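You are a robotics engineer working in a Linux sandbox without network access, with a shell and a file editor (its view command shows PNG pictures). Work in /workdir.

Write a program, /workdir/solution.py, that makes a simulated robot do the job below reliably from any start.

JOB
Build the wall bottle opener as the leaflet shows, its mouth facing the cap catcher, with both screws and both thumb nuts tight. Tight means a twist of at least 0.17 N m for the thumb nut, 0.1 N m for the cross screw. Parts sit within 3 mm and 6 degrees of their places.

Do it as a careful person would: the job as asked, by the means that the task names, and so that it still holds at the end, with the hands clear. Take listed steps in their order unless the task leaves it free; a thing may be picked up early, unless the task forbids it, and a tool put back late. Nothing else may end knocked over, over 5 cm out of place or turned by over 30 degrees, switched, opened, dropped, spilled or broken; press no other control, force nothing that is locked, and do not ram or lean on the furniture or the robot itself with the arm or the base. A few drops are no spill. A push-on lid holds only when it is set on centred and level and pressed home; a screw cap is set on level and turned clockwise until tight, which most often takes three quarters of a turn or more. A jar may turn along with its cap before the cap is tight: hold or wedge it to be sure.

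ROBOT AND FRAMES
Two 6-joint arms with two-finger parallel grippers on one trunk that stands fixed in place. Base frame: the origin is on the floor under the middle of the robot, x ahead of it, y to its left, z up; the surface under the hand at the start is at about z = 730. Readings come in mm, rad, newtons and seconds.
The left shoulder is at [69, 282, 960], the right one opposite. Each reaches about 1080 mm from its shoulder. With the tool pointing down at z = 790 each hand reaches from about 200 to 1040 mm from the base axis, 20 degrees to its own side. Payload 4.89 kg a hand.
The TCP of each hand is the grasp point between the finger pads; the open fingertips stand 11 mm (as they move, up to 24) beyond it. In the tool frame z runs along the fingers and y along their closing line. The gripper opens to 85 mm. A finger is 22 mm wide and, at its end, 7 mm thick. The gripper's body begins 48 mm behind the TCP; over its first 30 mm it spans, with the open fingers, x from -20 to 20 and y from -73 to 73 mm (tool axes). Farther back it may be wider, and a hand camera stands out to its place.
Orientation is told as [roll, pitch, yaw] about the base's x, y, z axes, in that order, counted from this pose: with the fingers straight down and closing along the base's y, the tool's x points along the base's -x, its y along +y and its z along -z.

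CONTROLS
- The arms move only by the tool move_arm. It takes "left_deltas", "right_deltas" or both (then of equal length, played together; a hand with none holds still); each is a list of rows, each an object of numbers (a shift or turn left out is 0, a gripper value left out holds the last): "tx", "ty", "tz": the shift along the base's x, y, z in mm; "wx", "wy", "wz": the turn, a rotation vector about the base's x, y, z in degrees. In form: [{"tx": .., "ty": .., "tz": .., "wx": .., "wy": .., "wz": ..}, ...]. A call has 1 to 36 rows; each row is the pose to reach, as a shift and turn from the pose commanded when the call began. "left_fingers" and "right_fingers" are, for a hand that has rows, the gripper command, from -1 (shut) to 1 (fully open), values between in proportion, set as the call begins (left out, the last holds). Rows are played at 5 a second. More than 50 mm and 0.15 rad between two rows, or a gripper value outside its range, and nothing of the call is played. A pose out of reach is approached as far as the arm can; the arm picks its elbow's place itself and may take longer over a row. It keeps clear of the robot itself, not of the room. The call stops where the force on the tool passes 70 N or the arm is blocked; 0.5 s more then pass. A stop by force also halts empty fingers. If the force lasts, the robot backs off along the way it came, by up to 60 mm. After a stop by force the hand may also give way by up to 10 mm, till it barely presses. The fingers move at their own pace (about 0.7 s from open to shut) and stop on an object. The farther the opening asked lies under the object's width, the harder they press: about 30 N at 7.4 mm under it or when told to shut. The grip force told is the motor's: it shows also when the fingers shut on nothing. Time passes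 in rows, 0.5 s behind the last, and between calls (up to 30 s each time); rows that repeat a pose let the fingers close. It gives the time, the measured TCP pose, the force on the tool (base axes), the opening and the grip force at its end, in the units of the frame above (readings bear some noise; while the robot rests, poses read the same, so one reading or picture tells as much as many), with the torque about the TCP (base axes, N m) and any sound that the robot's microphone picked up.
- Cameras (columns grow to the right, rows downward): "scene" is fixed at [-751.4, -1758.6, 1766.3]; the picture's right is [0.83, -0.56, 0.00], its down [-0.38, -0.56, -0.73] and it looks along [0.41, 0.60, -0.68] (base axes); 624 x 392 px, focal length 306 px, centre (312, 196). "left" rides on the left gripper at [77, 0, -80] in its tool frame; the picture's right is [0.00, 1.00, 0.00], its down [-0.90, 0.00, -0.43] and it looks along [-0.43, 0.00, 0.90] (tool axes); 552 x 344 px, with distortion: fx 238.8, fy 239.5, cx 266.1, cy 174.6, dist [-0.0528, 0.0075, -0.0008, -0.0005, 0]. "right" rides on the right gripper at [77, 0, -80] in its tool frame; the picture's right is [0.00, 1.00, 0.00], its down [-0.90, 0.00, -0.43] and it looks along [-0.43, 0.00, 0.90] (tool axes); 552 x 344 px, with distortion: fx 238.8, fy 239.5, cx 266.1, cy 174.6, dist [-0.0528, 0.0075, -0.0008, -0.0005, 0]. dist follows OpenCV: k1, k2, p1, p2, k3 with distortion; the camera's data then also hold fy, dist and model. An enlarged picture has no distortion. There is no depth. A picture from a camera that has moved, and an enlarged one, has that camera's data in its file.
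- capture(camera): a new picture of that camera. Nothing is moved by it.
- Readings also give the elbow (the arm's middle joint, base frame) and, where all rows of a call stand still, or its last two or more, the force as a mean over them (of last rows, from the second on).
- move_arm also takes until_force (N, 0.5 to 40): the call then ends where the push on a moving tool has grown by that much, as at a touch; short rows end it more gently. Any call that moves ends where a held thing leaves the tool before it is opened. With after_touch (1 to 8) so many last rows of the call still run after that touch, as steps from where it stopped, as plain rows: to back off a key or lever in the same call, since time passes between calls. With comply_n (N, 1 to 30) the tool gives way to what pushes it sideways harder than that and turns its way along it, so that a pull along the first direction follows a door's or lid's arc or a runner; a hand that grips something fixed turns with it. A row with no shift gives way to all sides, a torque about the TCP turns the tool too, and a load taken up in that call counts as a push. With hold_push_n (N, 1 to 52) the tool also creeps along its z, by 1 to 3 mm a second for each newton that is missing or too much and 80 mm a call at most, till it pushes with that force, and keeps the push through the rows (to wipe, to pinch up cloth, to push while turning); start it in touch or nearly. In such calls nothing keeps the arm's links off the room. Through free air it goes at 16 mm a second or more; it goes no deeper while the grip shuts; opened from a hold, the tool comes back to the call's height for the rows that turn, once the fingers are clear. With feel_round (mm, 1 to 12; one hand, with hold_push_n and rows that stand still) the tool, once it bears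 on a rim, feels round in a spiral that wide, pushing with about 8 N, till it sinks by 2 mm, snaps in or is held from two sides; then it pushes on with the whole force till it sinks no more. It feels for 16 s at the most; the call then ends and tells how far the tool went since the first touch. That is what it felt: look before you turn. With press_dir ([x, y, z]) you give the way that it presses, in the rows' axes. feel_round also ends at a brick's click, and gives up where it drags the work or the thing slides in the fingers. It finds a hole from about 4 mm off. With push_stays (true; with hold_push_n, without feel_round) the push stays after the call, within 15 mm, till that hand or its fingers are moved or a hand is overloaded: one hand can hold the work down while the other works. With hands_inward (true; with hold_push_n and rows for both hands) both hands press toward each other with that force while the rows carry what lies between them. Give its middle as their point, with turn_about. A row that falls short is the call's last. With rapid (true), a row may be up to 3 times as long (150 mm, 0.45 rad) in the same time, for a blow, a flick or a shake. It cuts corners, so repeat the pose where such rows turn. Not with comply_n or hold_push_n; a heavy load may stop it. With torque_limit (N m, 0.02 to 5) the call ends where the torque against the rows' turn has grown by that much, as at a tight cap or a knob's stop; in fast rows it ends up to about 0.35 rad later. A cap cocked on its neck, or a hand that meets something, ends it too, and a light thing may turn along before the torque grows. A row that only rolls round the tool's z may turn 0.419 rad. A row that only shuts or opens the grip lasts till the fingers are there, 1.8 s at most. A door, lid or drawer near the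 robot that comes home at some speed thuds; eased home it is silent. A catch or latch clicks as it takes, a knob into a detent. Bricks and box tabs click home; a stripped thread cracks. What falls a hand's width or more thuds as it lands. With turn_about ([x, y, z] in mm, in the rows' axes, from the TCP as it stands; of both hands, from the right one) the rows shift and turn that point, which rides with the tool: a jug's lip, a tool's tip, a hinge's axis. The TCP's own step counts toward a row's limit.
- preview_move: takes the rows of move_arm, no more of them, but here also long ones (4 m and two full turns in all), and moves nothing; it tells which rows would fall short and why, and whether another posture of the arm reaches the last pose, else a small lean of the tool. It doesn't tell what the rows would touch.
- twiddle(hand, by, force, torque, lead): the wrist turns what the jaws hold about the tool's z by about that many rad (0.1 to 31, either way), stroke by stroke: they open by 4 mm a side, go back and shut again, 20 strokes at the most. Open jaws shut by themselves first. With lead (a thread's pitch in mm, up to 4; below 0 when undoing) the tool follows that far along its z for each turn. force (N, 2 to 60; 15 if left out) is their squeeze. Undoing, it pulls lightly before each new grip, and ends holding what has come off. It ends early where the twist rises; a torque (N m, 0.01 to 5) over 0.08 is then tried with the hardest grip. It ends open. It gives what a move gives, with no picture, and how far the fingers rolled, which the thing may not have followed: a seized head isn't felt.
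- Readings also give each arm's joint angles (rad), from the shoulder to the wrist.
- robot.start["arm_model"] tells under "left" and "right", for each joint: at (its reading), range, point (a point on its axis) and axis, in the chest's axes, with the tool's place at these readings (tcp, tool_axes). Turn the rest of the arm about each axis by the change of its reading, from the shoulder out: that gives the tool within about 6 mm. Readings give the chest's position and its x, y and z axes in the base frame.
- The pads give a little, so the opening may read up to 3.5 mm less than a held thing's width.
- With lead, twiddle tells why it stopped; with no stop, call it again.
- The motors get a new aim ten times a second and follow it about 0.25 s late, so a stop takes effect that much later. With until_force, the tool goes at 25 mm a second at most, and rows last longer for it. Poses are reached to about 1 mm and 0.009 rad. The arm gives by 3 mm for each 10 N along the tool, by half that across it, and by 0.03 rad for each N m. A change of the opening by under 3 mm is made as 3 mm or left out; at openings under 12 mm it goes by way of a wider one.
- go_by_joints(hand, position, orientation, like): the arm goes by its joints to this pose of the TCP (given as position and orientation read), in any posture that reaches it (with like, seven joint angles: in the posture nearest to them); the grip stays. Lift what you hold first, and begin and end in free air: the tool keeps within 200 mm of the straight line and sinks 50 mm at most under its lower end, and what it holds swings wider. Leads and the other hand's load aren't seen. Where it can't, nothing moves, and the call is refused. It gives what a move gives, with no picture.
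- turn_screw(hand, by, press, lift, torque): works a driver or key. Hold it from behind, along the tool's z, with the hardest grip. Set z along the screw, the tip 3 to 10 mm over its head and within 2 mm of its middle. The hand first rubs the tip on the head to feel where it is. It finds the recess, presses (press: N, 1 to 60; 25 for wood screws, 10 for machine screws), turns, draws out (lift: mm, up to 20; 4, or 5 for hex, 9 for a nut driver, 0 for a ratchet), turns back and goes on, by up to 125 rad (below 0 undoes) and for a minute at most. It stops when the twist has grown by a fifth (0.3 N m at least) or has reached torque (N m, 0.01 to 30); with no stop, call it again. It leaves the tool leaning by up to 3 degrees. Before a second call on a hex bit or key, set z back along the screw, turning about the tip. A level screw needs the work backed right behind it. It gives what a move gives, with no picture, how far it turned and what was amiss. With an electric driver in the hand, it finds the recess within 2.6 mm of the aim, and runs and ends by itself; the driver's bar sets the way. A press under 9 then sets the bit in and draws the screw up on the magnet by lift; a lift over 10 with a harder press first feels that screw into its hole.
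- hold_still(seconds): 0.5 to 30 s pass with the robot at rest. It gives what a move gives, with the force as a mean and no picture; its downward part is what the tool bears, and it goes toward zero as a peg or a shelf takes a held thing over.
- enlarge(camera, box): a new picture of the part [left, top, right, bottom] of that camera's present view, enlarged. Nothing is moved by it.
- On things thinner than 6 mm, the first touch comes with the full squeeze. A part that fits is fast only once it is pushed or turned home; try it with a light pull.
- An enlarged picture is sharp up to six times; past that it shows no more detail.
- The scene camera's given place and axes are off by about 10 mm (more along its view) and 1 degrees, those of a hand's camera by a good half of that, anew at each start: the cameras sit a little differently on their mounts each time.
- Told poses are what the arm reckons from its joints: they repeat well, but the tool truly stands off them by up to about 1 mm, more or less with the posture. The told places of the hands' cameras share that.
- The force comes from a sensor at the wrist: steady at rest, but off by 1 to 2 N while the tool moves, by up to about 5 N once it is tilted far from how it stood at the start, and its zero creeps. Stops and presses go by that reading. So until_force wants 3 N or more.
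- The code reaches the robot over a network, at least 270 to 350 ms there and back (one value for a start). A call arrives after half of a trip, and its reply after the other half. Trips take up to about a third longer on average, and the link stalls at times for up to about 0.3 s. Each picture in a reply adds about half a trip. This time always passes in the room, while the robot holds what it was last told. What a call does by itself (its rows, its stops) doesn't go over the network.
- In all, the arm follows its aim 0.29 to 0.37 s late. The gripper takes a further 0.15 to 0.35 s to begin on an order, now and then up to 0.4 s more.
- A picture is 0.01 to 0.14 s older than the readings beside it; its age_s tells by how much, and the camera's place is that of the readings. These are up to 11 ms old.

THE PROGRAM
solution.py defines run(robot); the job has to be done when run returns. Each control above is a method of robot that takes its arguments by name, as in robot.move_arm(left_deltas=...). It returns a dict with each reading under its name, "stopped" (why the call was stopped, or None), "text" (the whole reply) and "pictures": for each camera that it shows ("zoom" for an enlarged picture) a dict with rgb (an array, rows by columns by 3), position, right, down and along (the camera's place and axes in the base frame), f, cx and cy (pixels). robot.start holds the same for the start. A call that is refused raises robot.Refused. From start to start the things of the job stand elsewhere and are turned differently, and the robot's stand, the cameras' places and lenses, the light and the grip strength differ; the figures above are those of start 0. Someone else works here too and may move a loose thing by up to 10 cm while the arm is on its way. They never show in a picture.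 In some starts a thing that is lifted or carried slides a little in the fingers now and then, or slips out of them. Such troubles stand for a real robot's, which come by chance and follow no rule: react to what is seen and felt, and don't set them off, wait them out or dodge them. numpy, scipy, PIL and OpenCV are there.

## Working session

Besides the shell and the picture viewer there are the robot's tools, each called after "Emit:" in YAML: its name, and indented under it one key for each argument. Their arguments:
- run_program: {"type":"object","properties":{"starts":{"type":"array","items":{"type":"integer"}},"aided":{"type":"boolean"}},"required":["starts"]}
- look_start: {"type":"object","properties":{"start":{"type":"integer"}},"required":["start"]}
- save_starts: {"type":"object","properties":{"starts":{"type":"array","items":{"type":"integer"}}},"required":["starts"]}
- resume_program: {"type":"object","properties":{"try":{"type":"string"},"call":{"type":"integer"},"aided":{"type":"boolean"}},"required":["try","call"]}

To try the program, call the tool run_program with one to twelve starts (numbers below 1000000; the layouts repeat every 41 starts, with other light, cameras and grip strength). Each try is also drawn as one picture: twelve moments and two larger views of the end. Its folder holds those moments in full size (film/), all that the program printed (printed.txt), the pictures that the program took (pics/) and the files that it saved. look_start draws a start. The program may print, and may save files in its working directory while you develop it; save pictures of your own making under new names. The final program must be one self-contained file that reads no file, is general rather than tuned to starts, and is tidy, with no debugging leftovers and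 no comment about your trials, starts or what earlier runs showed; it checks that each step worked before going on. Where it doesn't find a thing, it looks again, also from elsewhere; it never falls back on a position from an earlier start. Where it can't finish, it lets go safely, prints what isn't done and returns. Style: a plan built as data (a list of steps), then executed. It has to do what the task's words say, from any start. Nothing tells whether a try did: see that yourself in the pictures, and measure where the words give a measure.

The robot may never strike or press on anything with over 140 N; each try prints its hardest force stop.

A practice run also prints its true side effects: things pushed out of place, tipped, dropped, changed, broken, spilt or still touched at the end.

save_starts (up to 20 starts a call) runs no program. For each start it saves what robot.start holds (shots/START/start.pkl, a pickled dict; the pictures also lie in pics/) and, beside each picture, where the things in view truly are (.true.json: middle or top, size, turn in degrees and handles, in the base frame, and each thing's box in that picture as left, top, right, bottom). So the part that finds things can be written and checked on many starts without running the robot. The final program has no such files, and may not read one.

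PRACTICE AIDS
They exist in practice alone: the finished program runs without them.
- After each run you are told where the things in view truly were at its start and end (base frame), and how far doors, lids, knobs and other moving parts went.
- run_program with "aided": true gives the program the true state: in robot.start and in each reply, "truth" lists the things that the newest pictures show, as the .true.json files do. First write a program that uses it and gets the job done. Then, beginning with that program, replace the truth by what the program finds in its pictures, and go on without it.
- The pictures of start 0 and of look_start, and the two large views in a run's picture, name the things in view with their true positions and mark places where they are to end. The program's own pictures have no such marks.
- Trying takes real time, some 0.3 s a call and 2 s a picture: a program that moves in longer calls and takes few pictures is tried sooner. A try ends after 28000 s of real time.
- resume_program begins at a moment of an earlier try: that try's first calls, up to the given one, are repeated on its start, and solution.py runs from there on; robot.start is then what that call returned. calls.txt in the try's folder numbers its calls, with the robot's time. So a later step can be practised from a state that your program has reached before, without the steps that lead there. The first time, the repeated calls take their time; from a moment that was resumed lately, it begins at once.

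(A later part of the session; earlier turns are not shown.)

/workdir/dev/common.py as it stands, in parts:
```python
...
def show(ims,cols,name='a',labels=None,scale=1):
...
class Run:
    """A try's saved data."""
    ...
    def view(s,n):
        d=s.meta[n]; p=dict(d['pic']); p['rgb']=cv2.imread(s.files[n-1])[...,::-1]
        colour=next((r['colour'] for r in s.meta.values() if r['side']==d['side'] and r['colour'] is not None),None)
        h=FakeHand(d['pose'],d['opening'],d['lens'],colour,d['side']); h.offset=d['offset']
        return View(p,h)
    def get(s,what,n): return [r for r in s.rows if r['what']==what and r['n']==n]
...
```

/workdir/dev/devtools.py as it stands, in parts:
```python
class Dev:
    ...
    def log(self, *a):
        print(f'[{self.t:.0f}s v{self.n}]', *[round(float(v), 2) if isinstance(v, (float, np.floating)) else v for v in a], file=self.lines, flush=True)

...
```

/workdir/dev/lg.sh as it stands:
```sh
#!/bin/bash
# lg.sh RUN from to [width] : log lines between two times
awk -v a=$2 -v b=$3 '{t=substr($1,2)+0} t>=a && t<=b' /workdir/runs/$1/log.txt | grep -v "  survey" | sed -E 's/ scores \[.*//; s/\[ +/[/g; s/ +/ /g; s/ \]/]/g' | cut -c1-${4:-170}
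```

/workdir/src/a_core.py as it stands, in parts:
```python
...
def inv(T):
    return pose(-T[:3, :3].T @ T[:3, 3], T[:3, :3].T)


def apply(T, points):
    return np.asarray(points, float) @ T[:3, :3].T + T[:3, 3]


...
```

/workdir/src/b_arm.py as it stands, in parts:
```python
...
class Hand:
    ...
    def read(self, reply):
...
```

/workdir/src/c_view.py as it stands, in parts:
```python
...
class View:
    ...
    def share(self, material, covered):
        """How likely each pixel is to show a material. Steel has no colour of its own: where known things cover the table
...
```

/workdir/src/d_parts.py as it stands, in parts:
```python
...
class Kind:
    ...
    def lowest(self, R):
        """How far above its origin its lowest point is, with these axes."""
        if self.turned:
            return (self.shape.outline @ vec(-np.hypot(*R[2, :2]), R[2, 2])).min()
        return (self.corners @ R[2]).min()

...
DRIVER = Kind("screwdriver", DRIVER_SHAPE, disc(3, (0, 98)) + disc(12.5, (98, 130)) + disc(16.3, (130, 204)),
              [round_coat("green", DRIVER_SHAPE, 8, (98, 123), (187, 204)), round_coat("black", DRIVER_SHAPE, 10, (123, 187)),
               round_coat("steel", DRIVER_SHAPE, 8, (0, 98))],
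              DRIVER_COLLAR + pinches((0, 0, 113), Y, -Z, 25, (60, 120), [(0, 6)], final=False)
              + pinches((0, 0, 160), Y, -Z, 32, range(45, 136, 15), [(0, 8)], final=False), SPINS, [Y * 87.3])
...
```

View /workdir/pics/a.png

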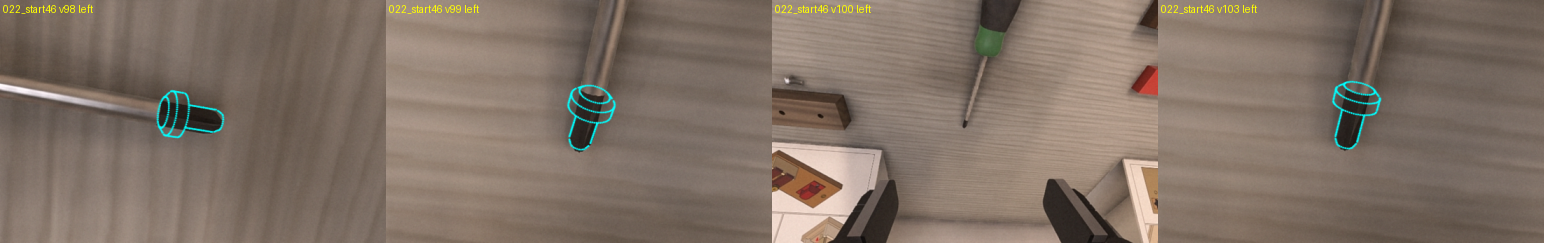

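```bash
cd /workdir && for s in 41 43 58 61 66 69 73 78; do echo == $s $(tail -1 runs/022_start$s/log.txt); grep -E "SETBACK|BUG" runs/022_start$s/log.txt | sed -E "s/^\[([0-9]+)s v[0-9]+\] SETBACK Setback\('([^']*)'\) .* < ([a-z_]+):[0-9]+$/\1 \2 @\3/" | awk '{t=$1; $1=""; if ($0==p) n++; else {if (p!="") print t0, p, "x" n; p=$0; n=1; t0=t}} END {print t0, p, "x" n}' | cut -c1-120; done; grep -h "twist has grown" runs/022*/log.txt | sed -E 's/\[ +/[/g; s/ +/ /g' | awk '{print $7, $NF}' | tr '\n' ';'
```

```text
== 41 [2763s v269] END cpu 102
189  the screw slipped out of the fingers @set_screw x1
372  the fingers missed the screw @set_screw x1
514  the screwdriver slipped out of the fingers @drive_screw x1
812  the fingers missed the screwdriver @drive_screw x1
821  the left hand fell short by 6 mm (None) @drive_screw x1
830  the left hand fell short by 19 mm (None) @drive_screw x1
[1155s  v129] SETBACK Setback('the screw would not go tight') drive_screw:2044 x1
1580  the left hand fell short by 4 mm (None) @drive_screw x1
== 43 [1725s v180] END cpu 77
  x
== 58 [2528s v254] END cpu 122
167  the opener slipped out of the fingers @seat_part x1
169  the right hand fell short by 697 mm (stopped in row 1 (right hand): the held thing left the tool; the commanded pos
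538  the fingers missed the screw @set_screw x1
584  the screw slipped out of the fingers @set_screw x1
658  the left hand has no way there @set_screw x1
1358  the screwdriver slipped out of the fingers @drive_screw x1
1434  the fingers missed the screwdriver @drive_screw x1
2234  the thumb nut slipped out of the fingers @fit_nut x1
== 61 [2669s v352] END cpu 132
120  the opener is not where it was seen @seat_part x1
302  the screw is not in its place @set_screw x1
1192  the fingers missed the screwdriver @drive_screw x1
[1435s  v135] SETBACK Setback('the screw would not go tight') drive_screw:2044 x1
[1724s  v160] SETBACK Setback('the screw would not go tight') drive_screw:2044 x1
2046  the bottom panel is not in its place @seat_part x1
2120  the bottom panel is not to be found @seat_part x2
2255  the bottom panel is not where it was seen @seat_part x1
2348  the bottom panel is not to be found @seat_part x2
2555  the fingers met something above the bottom panel @seat_part x1
2664  the bottom panel is not to be found @seat_part x1
== 66 [2160s v224] END cpu 70
151  the opener is not in its place @seat_part x2
584  the fingers missed the screwdriver @drive_screw x1
1129  the left hand fell short by 4 mm (None) @drive_screw x2
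1216  the left hand fell short by 6 mm (None) @drive_screw x2
1382  the left hand fell short by 7 mm (None) @drive_screw x1
1387  the left hand fell short by 4 mm (None) @drive_screw x1
1533  the left hand fell short by 5 mm (None) @drive_screw x6
== 69 [1930s v219] END cpu 86
150  the opener is not in its place @seat_part x3
331  the screw slipped out of the fingers @set_screw x1
936  the right hand fell short by 5 mm (None) @drive_screw x2
952  the right hand fell short by 25 mm (None) @drive_screw x1
1342  the slat slipped out of the fingers @lay_slat x1
== 73 [546s v102] END cpu 52
158  the opener is not in its place @seat_part x8
== 78 [1907s v205] END cpu 77
  x
16.95] 0.035;14.69] 0.035;16.63] 7.592;15.9 2.67;12.96] 0.035;12.64] 0.035;13.15] 0.052;16.79] 5.463;16.23] 4.171;17.05] 2.635;19.01] 11.554;15.88] 8.674;12.51] 13.666;12.5 0.052;12.19] 0.052;16.53] 0.052;22.14] 0.314;16.74] 6.336;17.15] 10.071;16.61] 4.538;22.01] 0.681;15.98] 9.076;18.07] 1.606;
```

```bash
cd /workdir && dev/lg.sh 022_start69 1040 1230 170 | grep -v "board backboard"; echo; dev/lg.sh 022_start41 700 900 170 | grep -v "board backboard"
```

```text
[1042s v128] recognised side panel right support 0.63 fill 0.76 at [609. -86. 766.] err [0.6 -1.2 0.] yaw -0 tilt 0/0
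[1042s v128] leg side panel left grip 0 last lean 0
[1053s v129] last look side panel support 0.67 198 moved [-0.07 -0.47 -0.03] err [0.6 -1.7 -0.] yaw 1 tilt 0/0
[1062s v129] grasp side panel left opening 10.0 of 10 force [0.46 -1.25 0.13]
[1064s v130] load side panel support 0.83 117 slid [-0.28 -0.31 -0.04] [0.14 -0.35 -0.63] err [1.1 -1.8 -0.2] yaw 1 tilt 0/0
[1069s v132] load side panel support 0.81 117 slid [-0.06 0.1 0.08] [0.02 -0.07 -0.06] err [1. -0.7 -0.2] yaw 1 tilt 13/13
[1073s v134] load side panel support 0.82 116 slid [-0.01 0.05 0.06] [-0.02 0.09 -0.13] err [1.3 -0.9 0.1] yaw 1 tilt 13/13
[1079s v134] press_in side panel 6.0 0 highest 5.42 at [-2.4 0.43 5.2] force [-3.5 -3.4 10.7]
[1087s v134] press_in side panel 6.0 0 highest 5.43 at [-3. 0.14 5.1] force [0.7 -0.9 0.4]
[1090s v136] load side panel support 0.9 116 slid [0.42 0.17 -1.43] [-0.07 -0.05 0.23] err [-0.2 -1. 0.9] yaw 1 tilt 1/0
[1096s v136] press_in side panel 6.0 1 highest 7.57 at [0.14 -0.76 7.1] force [0.2 -1.4 1.]
[1104s v137] load side panel support 0.9 105 slid [-0.38 -0.15 0.18] [0. -0.39 -0.1] err [0.7 -1. 1.2] yaw 1 tilt 1/0
[1104s v137] press_in side panel 6.0 1 highest 1.63 at [-0.54 -0.04 1.02] force [0. -1.2 0.2]
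[1120s v139] confirm side panel support 0.9 338 off [-0.6 -0.24 -0.37] [-0.13 0.11 0.01] err [0.1 -0.9 -0.4] yaw 1 tilt 0/0
[1120s v139] STEP stand the second side panel in its groove cpu 56
[1135s v141] recognised side panel right support 0.68 fill 0.79 at [630. -130. 766.] err [0.7 -1.6 0.] yaw -0 tilt 0/0
[1135s v141] leg side panel left grip 0 last lean 0
[1146s v142] last look side panel support 0.8 198 moved [0.46 0.03 0.02] err [1.2 -1.6 0.] yaw 1 tilt 0/0
[1155s v142] grasp side panel left opening 10.0 of 10 force [0.37 -1.12 0.06]
[1157s v143] load side panel support 0.9 116 slid [-0.53 -0.27 -0.04] [0.14 -0.19 -0.66] err [1.4 -1.4 0.1] yaw 0 tilt 0/0
[1162s v145] load side panel support 0.77 116 slid [0.05 0.05 -0.01] [-0.03 -0.02 -0.02] err [0.1 -1. 0.6] yaw 1 tilt 13/13
[1166s v147] load side panel support 0.86 116 slid [-0.04 0.08 -0.05] [-0.05 0.01 -0.1] err [0.9 -1. 0.6] yaw 1 tilt 13/13
[1172s v148] load side panel support 0.84 106 slid [-0.21 0.03 0.07] [0.07 -0.32 -0.09] err [0.5 -0.5 0.4] yaw 1 tilt 0/0
[1172s v148] press_in side panel 6.0 0 highest 0.63 at [0.9 -0.12 0.35] force [-2.8 1.4 4.7]
[1188s v150] confirm side panel support 0.77 338 off [0.15 0.09 -0.62] [-0.13 -0.01 0.22] err [0.7 -1.1 -0.4] yaw 1 tilt 0/0
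[1188s v150] STEP stand the bottom panel in its groove cpu 60
[1204s v152] recognised bottom panel right support 0.75 fill 0.73 at [651. -171. 773.] err [1. 0.2 10.5] yaw -1 tilt 2/0
[1204s v152] leg bottom panel left grip 0 last lean 2
[1215s v153] last look bottom panel support 0.53 82 moved [1.01 -0.94 0.] err [2. -0.7 10.5] yaw 1 tilt 2/0
[1222s v153] grasp bottom panel left opening 10.0 of 10 force [0.67 -1.12 -0.17]
[1224s v154] load bottom panel support 0.76 56 slid [-1.3 -0.17 3.08] [0.1 -2.85 -0.67] err [2.5 0. 6.8] yaw 1 tilt 4/1
[1230s v156] load bottom panel support 0.81 56 slid [-0.04 0.01 0.13] [0.05 -0.18 -0.27] err [0.5 -2.2 6.9] yaw 1 tilt 3/1

[722s v93] turn_screw tip [-1.21 2.55 30.26] held [-0.21 -1.45 180.28] None | turned: 1.396
[724s v96] load screwdriver support 0.78 507 slid [0.31 0.03 -0.01] [-0.04 0.26 0.] err [5.6 2.3 8.4] yaw -164 tilt 1/86
[786s v96] turn_screw tip [1.2 9.93 28.25] held [0.56 -1.36 180.27] None | turned: 0.524
[792s v98] load screwdriver support 0.82 521 slid [4.79 0.75 -1.12] [-0.62 2.81 0.02] err [-3.4 12.1 4.9] yaw -3 tilt 35/55
[799s v99] hand-over screwdriver support 0.37 366 moved [2.26 -4.5 1.88] err [-1.2 7.6 6.8] yaw -3 tilt 34/55
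[802s v99] grasp screwdriver right opening 28.8 of 25 force [-0.04 -0.01 -0.99]
[812s v99] SETBACK Setback('the fingers missed the screwdriver') grasp:1525 < hand_over:1675 < put_driver_down:1985 < drive_screw:2042
[812s v99] STEP drive the first screw tight cpu 51
[816s v102] load screwdriver support 0.73 509 slid [0.15 0.06 0.] [0.01 -0.02 0.] err [-6.3 2.5 11.] yaw -144 tilt 3/89
[821s v102] SHORT left goal [720.34 144.24 944.37] [0. -0. -1.] at [720.11 143.15 950.19] force [-1.5 -0.6 23.5] wrist [720.34 144.24 1186.37] joints [0.21 0.57 0. 1.32 1
[821s v102] SETBACK Setback('the left hand fell short by 6 mm (None)') follow:214 < move:218 < settle:222 < poise:2018 < drive_screw:2028
[821s v102] STEP drive the first screw tight cpu 51
[821s v105] load screwdriver support 0.78 511 slid [0.23 0. -0.09] [0.02 0.25 -0.] err [-7.3 2.7 11.1] yaw 155 tilt 3/89
[830s v105] SHORT left goal [580. 0. 940.] [0. -0.71 -0.71] at [577.31 0.75 921.09] force [-1. 0.3 -0.9] wrist [580. 171.39 1110.85] joints [0.21 0.43 0. 1.88 2.48 0.81 0
[830s v105] SETBACK Setback('the left hand fell short by 19 mm (None)') follow:214 < cross:1303 < travel:1270 < hand_over:1663 < drive_screw:2030
[830s v105] STEP drive the first screw tight cpu 51
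[834s v108] load screwdriver support 0.69 508 slid [-0.7 -0. -0.09] [-0.12 -0. 0.] err [-6.7 1.6 10.8] yaw -169 tilt 3/89
[843s v110] load screwdriver support 0.72 513 slid [-0.11 -0.01 -0.09] [-0.04 0.17 0.] err [-6.9 7.9 7.9] yaw -6 tilt 46/93
[850s v111] hand-over screwdriver support 0.48 379 moved [1.86 -1.26 -0.94] err [-5. 6.7 7.] yaw -8 tilt 45/93
[855s v111] grasp screwdriver right opening 25.5 of 25 force [1.57 -0.99 -0.79]
[864s v112] load screwdriver support 0.78 276 slid [5.85 -0.39 -2.15] [-0.02 5.42 -0.27] err [-4. 0.7 4.9] yaw -5 tilt 50/90
[871s v113] hand-over screwdriver support 0.37 399 moved [-0.94 -0. -0.81] err [-5. 0.7 4.1] yaw -6 tilt 49/89
[876s v113] grasp screwdriver left opening 31.3 of 32 force [-3.46 -0.12 0.36]
[887s v116] load screwdriver support 0.37 518 slid [-0.29 0.11 -0.] [0.12 -0.33 -0.] err [0.8 -5.9 2.] yaw -151 tilt 0/86
```

```bash
cd /workdir && cat dev/common.py && cat > dev/tpass.py <<'E'
"""hand-overs: errors of the giver's and the taker's estimates"""
exec(open('/workdir/dev/common.py').read())
import glob,re
def derr(T,truth):
    t=[t for t in truth if 'driver' in t['name']][0]
    h=np.array(t['handles'][0]); a=T[:3,2]
    foot=T[2,3]+DRIVER.lowest(T[:3,:3])
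    d=apply(inv(T),h)
    side=h-apply(T,Z*d[2])
    return f"h_along {d[2]:6.1f} h_side {side.round(1)} foot {foot-t['foot_top_z'][0]:5.1f}"
for f in sorted(glob.glob('/workdir/runs/'+sys.argv[1])):
    name=f.split('/')[-1]; r=Run(name)
    for l in open(f+'/log.txt'):
        m=re.match(r'\[(\d+)s v(\d+)\]\s+hand-over screwdriver support ([\d.]+)',l)
        if m:
            n=int(m[2]); tr=r.get('view',n)[0]['truth']
            g=r.get('best',n-1)[-1]['pose']; t=r.get('best',n)[0]['pose']
            if name[-2:] in ('55','67') and n>99: continue
            print(name[-2:],n,r.get('view',n)[0]['side'][0],'G',derr(g,tr),'| T',m[3],derr(t,tr))
E
python3 dev/tpass.py '022*' | sed -E 's/\[ +/[/g; s/ +/ /g'
```

```text
import pickle,glob,sys,os,time
from PIL import Image, ImageDraw
for _f in sorted(glob.glob('/workdir/src/*.py')): exec(compile(open(_f).read(),_f,'exec'))
np.set_printoptions(precision=2,suppress=True,linewidth=200)
def draw(view,items,scale=1):
    im=cv2.resize(view.rgb.astype(np.uint8),None,fx=scale,fy=scale,interpolation=cv2.INTER_CUBIC)
    for shape,T in items:
        p,_=shape.edges(apply(inv(T),view.eye)); p=apply(T,p); p=p[view.sees(p)]
        for u in (view.project(p)+.5)*scale-.5: cv2.circle(im,tuple(np.round(u*16).astype(int)),12,(0,255,255),-1,cv2.LINE_AA,4)
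    return im
def show(ims,cols,name='a',labels=None,scale=1):
    ims=[np.clip(i,0,255).astype(np.uint8) for i in ims]
    if scale!=1: ims=[cv2.resize(i,None,fx=scale,fy=scale,interpolation=cv2.INTER_AREA) for i in ims]
    h=max(i.shape[0] for i in ims); w=max(i.shape[1] for i in ims)
    out=Image.new('RGB',(w*cols,h*((len(ims)+cols-1)//cols)))
    for k,i in enumerate(ims):
        p=Image.fromarray(i).convert('RGB')
        if labels: ImageDraw.Draw(p).text((3,3),str(labels[k]),fill=(255,255,0))
        out.paste(p,(k%cols*w,k//cols*h))
    out.save(f'/workdir/pics/{name}.png')
def data9():
    return {int(r.split('start')[1]):pickle.load(open(r+'/data.pkl','rb')) for r in glob.glob('/workdir/runs/009*')}
class FakeHand:
    def __init__(s,T,opening,lens,colour=None,side=None): s.pose,s.opening,s.lens_error,s.table_colour,s.offset,s.side=T,opening,lens,colour,np.zeros(3),side
def loadview(run,n):
    d=pickle.load(open(sorted(glob.glob('/workdir/runs/'+run))[-1]+f'/v{n:03d}.pkl','rb'))
    p=dict(d['pic']); p['rgb']=cv2.imdecode(p['rgb'],1)
    return View(p,FakeHand(d['pose'],d['opening'],d['lens'],d.get('colour'),d['side'])),d
def views9(d,k):
    LENS=pickle.load(open('/workdir/dev/lens9.pkl','rb'))
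    vs=[(s['tag'],View(s['pic'],FakeHand(s['pose'],s['opening'],LENS[k][s['side']],None,s['side']))) for s in d['shots'] if s['tag']!='fing']
    for side in ('left','right'):
        c=np.median(np.concatenate([v.colours[::4,::4].reshape(-1,3) for g,v in vs if g=='survey' and v.hand.side==side]),0)
        for g,v in vs:
            if v.hand.side==side: v.hand.table_colour=c
    return vs
class Run:
    """A try's saved data."""
    def __init__(s,run):
        s.dir=sorted(glob.glob('/workdir/runs/'+run))[-1]; s.rows=[]
        with open(s.dir+'/data.pkl','rb') as f:
            while True:
                try: s.rows.append(pickle.load(f))
                except Exception: break
        s.files=sorted(glob.glob(s.dir+'/pics/*_zoom.png'),key=lambda p:int(os.path.basename(p).split('_')[0]))
        s.meta={r['n']:r for r in s.rows if r['what']=='view'}
    def view(s,n):
        d=s.meta[n]; p=dict(d['pic']); p['rgb']=cv2.imread(s.files[n-1])[...,::-1]
        colour=next((r['colour'] for r in s.meta.values() if r['side']==d['side'] and r['colour'] is not None),None)
        h=FakeHand(d['pose'],d['opening'],d['lens'],colour,d['side']); h.offset=d['offset']
        return View(p,h)
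    def get(s,what,n): return [r for r in s.rows if r['what']==what and r['n']==n]
    def things(s,n):
        r=[r for r in s.rows if r['what']=='state' and r['n']<=n][-1]
        return [Thing(KINDS[k],T,place,lost=lost) for k,T,place,lost in r['things']],r
KINDS={k.name:k for k in list(globals().values()) if isinstance(k,Kind)}
41 87 l G h_along 153.0 h_side [-0.1 0.4 -0.4] foot 25.7 | T 0.55 h_along 153.2 h_side [0.5 -0.4 0.4] foot 22.7
41 99 r G h_along 147.2 h_side [2.3 -2.9 1.9] foot 13.6 | T 0.37 h_along 148.2 h_side [-0.3 1.4 -1. ] foot 15.0
41 111 r G h_along 147.6 h_side [3. -1.4 1.1] foot 20.9 | T 0.48 h_along 149.1 h_side [-0.1 -0.8 0.9] foot 19.6
41 113 l G h_along 155.3 h_side [0.3 -1.7 2. ] foot 23.1 | T 0.37 h_along 155.9 h_side [0.5 -1.5 1.7] foot 20.8
41 125 r G h_along 153.8 h_side [1. -0.5 0.3] foot 16.9 | T 0.69 h_along 153.6 h_side [-0.1 0.2 -0.2] foot 16.9
41 135 l G h_along 155.5 h_side [-0.3 -0.5 0.6] foot 23.5 | T 0.77 h_along 153.6 h_side [0.5 -2.5 2.5] foot 19.4
41 162 r G h_along 146.5 h_side [3.8 -1.2 0.9] foot 20.0 | T 0.44 h_along 148.9 h_side [0.1 -0.9 0.9] foot 17.2
41 164 l G h_along 153.9 h_side [0.1 -2.4 3.1] foot 22.4 | T 0.53 h_along 154.7 h_side [0.2 -1.7 2.1] foot 20.0
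41 179 r G h_along 154.1 h_side [0.6 -0.4 0.2] foot 5.5 | T 0.68 h_along 153.8 h_side [-0.5 0.6 -0.4] foot 6.2
43 65 r G h_along 156.5 h_side [0.5 -0.9 -0.9] foot 7.7 | T 0.37 h_along 154.6 h_side [1.2 -0.5 -0.5] foot 6.5
43 86 l G h_along 150.8 h_side [2.1 -0. -0.1] foot 16.8 | T 0.76 h_along 153.8 h_side [0.3 -0. -0. ] foot 13.9
50 65 r G h_along 156.2 h_side [-0.6 0.1 0.1] foot 2.1 | T 0.63 h_along 154.9 h_side [0.1 -0.9 -0.8] foot 4.3
50 77 l G h_along 153.4 h_side [1.5 0.1 -0.1] foot 16.4 | T 0.7 h_along 152.3 h_side [0.4 2.1 2.2] foot 16.7
50 79 r G h_along 154.2 h_side [0.4 2.1 2.4] foot 23.7 | T 0.14 h_along 154.0 h_side [1.1 1.2 1.4] foot 26.0
50 85 l G h_along 153.9 h_side [0.6 -0.3 -0.4] foot 22.4 | T 0.37 h_along 154.5 h_side [-1.2 -1. -1.3] foot 22.2
50 106 l G h_along 152.3 h_side [0.7 0.2 0.2] foot 16.4 | T 0.76 h_along 155.5 h_side [-1.1 1.4 1.8] foot 13.6
50 116 r G h_along 156.9 h_side [-1.1 3.1 3.2] foot 15.2 | T 0.66 h_along 157.6 h_side [0.3 1. 1. ] foot 13.9
50 134 l G h_along 158.7 h_side [-0.4 0.3 0.4] foot 16.2 | T 0.75 h_along 156.0 h_side [-0.9 2.2 3. ] foot 15.9
55 77 r G h_along 155.8 h_side [-0. -0.4 -0.3] foot 5.1 | T 0.54 h_along 154.5 h_side [-0.5 -0.7 -0.5] foot 6.8
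55 98 l G h_along 151.0 h_side [-1.6 1.7 1.2] foot 18.3 | T 0.75 h_along 151.2 h_side [-0.4 -1.3 -0.9] foot 21.4
58 106 l G h_along 153.5 h_side [-1.5 1.5 -1.6] foot 10.6 | T 0.72 h_along 154.3 h_side [-0.5 1. -1. ] foot 8.5
58 136 r G h_along 148.7 h_side [1.8 -0.2 0.2] foot 19.4 | T 0.49 h_along 150.1 h_side [-0.4 0.2 -0.2] foot 17.6
58 144 l G h_along 147.7 h_side [0.6 21.5 -5. ] foot -3.9 | T 0.19 h_along 147.8 h_side [-0.4 22.6 -5.5] foot -3.4
58 150 l G h_along 156.9 h_side [-1.1 1. -1.1] foot 11.2 | T 0.58 h_along 155.0 h_side [-1.1 -0.7 0.7] foot 7.3
58 162 r G h_along 152.0 h_side [-1. -1.4 1. ] foot 11.0 | T 0.8 h_along 152.5 h_side [-0.3 2. -1.5] foot 14.0
61 70 r G h_along 157.2 h_side [-0.3 -0.1 -0.1] foot 3.0 | T 0.68 h_along 155.9 h_side [-0. -0.4 -0.4] foot 4.8
61 88 l G h_along 150.7 h_side [1.2 0.4 0.3] foot 18.4 | T 0.49 h_along 151.0 h_side [-0.2 3.1 3.2] foot 16.3
61 90 r G h_along 153.7 h_side [-0.4 2.3 2.5] foot 21.2 | T 0.17 h_along 153.3 h_side [1. 1.3 1.4] foot 23.4
61 105 l G h_along 148.3 h_side [2.2 0.5 0.1] foot 20.4 | T 0.66 h_along 148.5 h_side [-0.4 4.2 4.4] foot 17.1
61 107 r G h_along 151.9 h_side [-0.3 2.9 3.3] foot 22.0 | T 0.31 h_along 152.1 h_side [0.9 1.2 1.3] foot 21.0
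61 119 l G h_along 152.4 h_side [0. -0. -0.] foot 15.5 | T 0.4 h_along 153.3 h_side [0.8 1.4 1.4] foot 13.8
61 131 l G h_along 153.2 h_side [0.1 -0.3 -0.3] foot 26.3 | T 0.5 h_along 155.9 h_side [-0.6 -1.1 -1. ] foot 22.8
61 141 r G h_along 155.9 h_side [-0.6 2.6 2.7] foot 19.4 | T 0.6 h_along 157.8 h_side [0.1 1.5 1.5] foot 16.3
61 156 l G h_along 159.0 h_side [-1.8 0.8 0.8] foot 21.4 | T 0.45 h_along 156.1 h_side [-2.8 -0.4 -0.4] foot 24.6
61 166 r G h_along 156.4 h_side [-0.6 0. 0. ] foot 19.3 | T 0.74 h_along 155.1 h_side [0.2 -0.6 -0.6] foot 22.7
61 172 l G h_along 151.9 h_side [0.3 -0.3 -0.3] foot 26.0 | T 0.77 h_along 156.4 h_side [-0.7 -2.5 -2.5] foot 23.8
66 98 l G h_along 157.6 h_side [-0.3 1.2 -0.9] foot 3.2 | T 0.58 h_along 156.0 h_side [-0.2 1.7 -1.3] foot 5.1
66 107 r G h_along 151.1 h_side [1.5 1.1 -1.2] foot 18.3 | T 0.8 h_along 153.8 h_side [-0.1 -0.1 0.1] foot 14.4
66 109 l G h_along 154.4 h_side [-1.5 -0.1 0.1] foot 13.3 | T 0.53 h_along 154.2 h_side [1. 1. -1.] foot 15.2
66 127 r G h_along 150.7 h_side [2.7 0.8 -1. ] foot 19.1 | T 0.51 h_along 153.1 h_side [-0.1 -1.9 1.9] foot 14.4
66 129 l G h_along 152.9 h_side [-0.4 -2.2 2.2] foot 12.7 | T 0.23 h_along 152.9 h_side [-0.9 -1.1 1.1] foot 14.6
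66 135 r G h_along 144.8 h_side [2.1 2. -2.2] foot 34.3 | T 0.33 h_along 144.1 h_side [-0.1 0.9 -0.9] foot 33.9
66 137 l G h_along 144.3 h_side [-1.6 0.8 -0.8] foot 35.5 | T 0.24 h_along 143.9 h_side [0.1 0.8 -0.8] foot 36.7
67 69 r G h_along 157.9 h_side [1. -1.2 -1.2] foot 7.1 | T 0.7 h_along 156.2 h_side [0.7 -1. -1. ] foot 8.5
67 93 l G h_along 154.4 h_side [-0.7 0.4 0.5] foot 24.3 | T 0.79 h_along 154.1 h_side [-0.1 -1.8 -2.3] foot 26.2
67 96 l G h_along 154.4 h_side [-0.8 -0.1 -0.2] foot 25.2 | T 0.77 h_along 154.4 h_side [0.2 -1.7 -2.2] foot 26.1
67 99 l G h_along 154.5 h_side [0.4 -0.9 -1.2] foot 8.3 | T 0.78 h_along 154.7 h_side [0.5 -2.3 -3. ] foot 9.8
69 91 r G h_along 156.4 h_side [-1.5 0.5 0.4] foot 1.6 | T 0.6 h_along 155.1 h_side [-0.1 -0.7 -0.7] foot 6.1
69 124 l G h_along 148.1 h_side [-0.5 -1.4 -1.8] foot 13.9 | T 0.79 h_along 152.1 h_side [-2. -2.1 -2.6] foot 11.6
78 72 r G h_along 157.3 h_side [1.1 0.1 0.1] foot 1.6 | T 0.55 h_along 155.7 h_side [0.1 -0.8 -0.8] foot 6.1
78 90 l G h_along 151.2 h_side [2.1 -0.5 -0.7] foot 18.6 | T 0.38 h_along 151.3 h_side [-0.1 2.5 2.6] foot 16.2
78 92 r G h_along 153.5 h_side [0.8 2.4 2.8] foot 22.5 | T 0.14 h_along 153.2 h_side [0.1 1.8 2.2] foot 25.1
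78 101 l G h_along 153.0 h_side [-0.3 -1.6 -1.6] foot 12.7 | T 0.67 h_along 155.8 h_side [-0. -2. -2.] foot 12.0
78 103 r G h_along 156.0 h_side [0.4 -0.7 -0.7] foot 14.7 | T 0.62 h_along 155.2 h_side [0.6 -1. -1.1] foot 13.7
78 115 l G h_along 152.9 h_side [0.6 -0.6 -0.8] foot 18.6 | T 0.36 h_along 154.4 h_side [-0. -0.5 -0.6] foot 17.0
```

```bash
cd /workdir && grep -h "confirm screw" runs/022*/log.txt | sed -E 's/\[ +/[/g; s/ +/ /g; s/.*support//' | cut -c1-110 | awk '{print}' | head -50
```

```text
 0.59 299 off [1.31 -0.43 6.32] [-5.7 -6.64 0. ] err [0.8 -0.7 1.6] yaw 35 tilt 9/0
 0.69 308 off [0.72 0.32 6.55] [2.83 -8.23 0. ] err [0.6 0.4 1.5] yaw 131 tilt 9/0
 0.65 297 off [0.86 0.13 5.53] [-1.5 -4.84 -0. ] err [0.9 -0.2 1.6] yaw 89 tilt 5/0
 0.54 312 off [0.28 0.95 5.6 ] [9.22 -0.02 -0. ] err [0.1 1.1 -0.1] yaw -19 tilt 9/0
 0.54 301 off [0.26 -0.1 3.42] [1.88 0.77 0. ] err [-0.7 0.9 -1.7] yaw -175 tilt 2/0
 0.49 308 off [-0.56 0.46 5.98] [1.19 0.55 0. ] err [-0.1 0.2 -0.5] yaw 110 tilt 1/0
 0.55 301 off [1.27 -0.89 5.88] [-1.55 -6.72 0. ] err [1.5 -1.3 0.1] yaw -75 tilt 7/0
 0.54 308 off [0.18 -0.63 6.17] [-6.77 -0.61 -0. ] err [0.5 -1.6 -0.3] yaw 30 tilt 7/0
 0.49 307 off [0.61 -0.44 3.02] [-0.45 -1.65 0. ] err [1. 0.1 -1.4] yaw -159 tilt 2/0
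 0.65 234 off [0.19 -0.32 -2.13] [2.22 -1.58 -0. ] err [0.6 -0.2 -1.7] yaw -144 tilt 3/0
 0.54 309 off [1.07 0.57 4.62] [2.82 -8.15 -0. ] err [1.6 0.2 -1.5] yaw -79 tilt 9/0
 0.57 310 off [0.39 -0.21 2.88] [1.29 -0.35 -0. ] err [0.8 -0.7 -3. ] yaw 179 tilt 1/0
 0.57 308 off [0.74 -0.06 6.18] [-1.79 -0.77 -0. ] err [1.4 0.1 0.2] yaw 96 tilt 2/0
 0.62 300 off [0.56 0.18 6.74] [0.93 -7.49 -0. ] err [1.1 -0.1 1. ] yaw 32 tilt 8/0
 0.58 308 off [-0.87 -0.49 7.43] [-5.13 10.67 0. ] err [-0.7 -0.4 1.1] yaw -166 tilt 12/0
 0.52 304 off [-0.23 -0.19 5.6 ] [-5.12 4.46 0. ] err [-0.6 0.3 -0.7] yaw 73 tilt 7/0
 0.63 310 off [-0.24 0.43 3.69] [4.07 5.42 -0. ] err [0.1 0.2 0.7] yaw 118 tilt 7/0
 0.52 295 off [1.52 -0.05 3.92] [1.09 -8.89 -0. ] err [1.6 -0.2 3.6] yaw 77 tilt 9/0
 0.49 309 off [0.07 0.36 3.36] [3.06 0.99 -0. ] err [0.2 0.2 -2.5] yaw 15 tilt 3/0
 0.54 304 off [-0.06 -0.16 5.21] [-2.39 3.62 0. ] err [-0.7 -0.5 -1.3] yaw -91 tilt 4/0
 0.59 302 off [-0.2 -0.12 7.12] [-1.84 3.7 -0. ] err [-0.8 -0.1 1.3] yaw 151 tilt 4/0
 0.56 287 off [1.14 -0.14 6.33] [-2.2 -2.19 0. ] err [0.8 -0.2 0.2] yaw 111 tilt 3/0
 0.56 304 off [-0.21 -0.14 5.86] [-3.8 4.92 -0. ] err [0.4 -0.9 -0.4] yaw 56 tilt 6/0
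 0.52 303 off [-0.52 0.04 7.62] [-5.02 3.23 0. ] err [-0.3 -0.9 1.6] yaw 118 tilt 6/0
 0.6 309 off [0.99 0.16 6.23] [3.46 -2.99 0. ] err [1.3 0.5 0.2] yaw -145 tilt 5/0
 0.54 306 off [1.32 0.56 6.12] [4.27 -10.43 0. ] err [2. 0.4 0.6] yaw 7 tilt 11/0
```

```bash
cd /workdir && grep -h "slipped out" runs/02[0-2]*/log.txt | sed -E "s/SETBACK Setback\('the //; s/ slipped out of the fingers'\)//; s/:[0-9]+//g" | cut -c1-150; dev/lg.sh 022_start58 1340 1440 160 | grep -v "board backb"; dev/lg.sh 022_start58 640 662 190;  dev/lg.sh 022_start67 1061 1090 190
```

```text
[189s v35] screw lose < play < follow < cross < travel < lay < fetch < pick < set_screw
[514s v79] screwdriver lose < play < follow < move < take < fetch < take_driver < drive_screw
[167s v27] opener lose < play < follow < move < take < fetch < pick < seat_part
[584s v77] screw lose < play < follow < cross < travel < lay < fetch < pick < set_screw
[1358s v136] screwdriver lose < play < follow < cross < travel < hand_over < drive_screw
[2234s v234] thumb nut lose < play < follow < cross < travel < lay < fetch < pick < fit_nut
[331s v59] screw lose < play < follow < cross < travel < sight < aim_at < lower < set_screw
[1342s v173] slat lose < play < follow < cross < travel < lay < fetch < pick < lay_slat
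[1343s v136] hand-over screwdriver support 0.49 383 moved [1.45 -0.99 -1.03] err [2.5 5.7 6.2] yaw 1 tilt 43/85
[1347s v136] grasp screwdriver right opening 25.6 of 25 force [0.42 1.12 0.3]
[1358s v136] CALL right {} stopped in row 3 (right hand): the held thing left the tool; the commanded pose is now the measured one [] at [579. 0.2 940.3]
[1358s v136] SETBACK Setback('the screwdriver slipped out of the fingers') lose:201 < play:195 < follow:208 < cross:1303 < travel:1270 < hand_over:1663 < drive_
[1358s v136] STEP drive the second screw tight cpu 69
[1385s v140] recognised screwdriver left support 0.58 fill 0.52 at [648. 10. 759.] err [2.2 7.8 5.8] yaw -5 tilt 87/48
[1385s v140] leg screwdriver right grip 1 last lean 3
[1397s v141] last look screwdriver support 0.49 509 moved [-1.97 -2.25 0.02] err [0.3 5.6 5.8] yaw -5 tilt 87/48
[1405s v141] grasp screwdriver right opening 25.3 of 25 force [0.56 0.88 0.62]
[1407s v142] load screwdriver support 0.4 274 slid [0.73 0.62 1.54] [-0.01 -0.98 -0.2] err [-0.8 4.6 4.8] yaw -3 tilt 86/49
[1411s v143] load screwdriver support 0.68 287 slid [-3.5 -0.11 6.46] [0.33 -31.49 -1.13] err [-3.7 5.1 2.6] yaw -1 tilt 13/63
[1418s v144] hand-over screwdriver support 0.19 389 moved [0.98 -1.39 0.38] err [-2.7 3.7 3.9] yaw -0 tilt 14/63
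[1423s v144] grasp screwdriver left opening 0.0 of 32 force [4.76 -1.11 1.71]
[1434s v144] SETBACK Setback('the fingers missed the screwdriver') grasp:1525 < hand_over:1675 < take_driver:1975 < drive_screw:2025
[1434s v144] STEP drive the second screw tight cpu 74
[652s v86] recognised backboard right support 0.99 fill 0.57 at [793. -37. 771.] err [1. -0.1 0.] yaw -0 tilt 0/0
[658s v86] SETBACK Setback('the left hand has no way there') cross:1295 < travel:1270 < sight:1798 < aim_at:1809 < lower:1880 < set_screw:1962
[658s v86] STEP set the second screw in its hole cpu 58
[1061s v116] recognised screwdriver left support 0.71 fill 0.63 at [840. 461. 744.] err [-1.2 0. -1.2] yaw 0 tilt 87/0
[1061s v116] STEP stand the first side panel in its groove cpu 47
[1076s v118] recognised side panel right support 0.85 fill 0.71 at [756. -206. 766.] err [0.2 -0.6 0.] yaw -0 tilt 0/0
[1076s v118] leg side panel right grip 0 last lean 0
[1079s v119] last look side panel support 0.84 198 moved [-0.38 -0.11 0.01] err [-0.2 -0.7 0.] yaw -0 tilt 0/0
[1086s v119] grasp side panel right opening 10.0 of 10 force [1.08 -0.08 1.11]
[1087s v120] load side panel support 0.89 129 slid [-0.29 -0.18 -0.23] [0.12 -0.25 0.06] err [-0.2 -0. 0.2] yaw -1 tilt 0/0
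[1087s v120] SETBACK Setback('the right hand has no way there') cross:1295 < travel:1270 < sight:1798 < corner_first:1842 < press_in:1863 < seat_part:1948
[1087s v120] STEP stand the first side panel in its groove cpu 50
```

```bash
cd /workdir && python3 - <<'E'
exec(open('/workdir/dev/common.py').read())
import re
ims=[]
for s in (41,43,58,61,67,69,78):
    f=f'022_start{s}'
    n=[int(re.match(r'\[\d+s v(\d+)',l)[1]) for l in open(f'/workdir/runs/{f}/log.txt') if 'confirm bottom' in l][0]
    r=Run(f); v=r.view(n)
    m=v.share('maple',None)
    ims+=[v.rgb,np.dstack([m*255]*3)]
show(ims[:12],4,'a',None,0.6)
E
```

```text
(no output)
```

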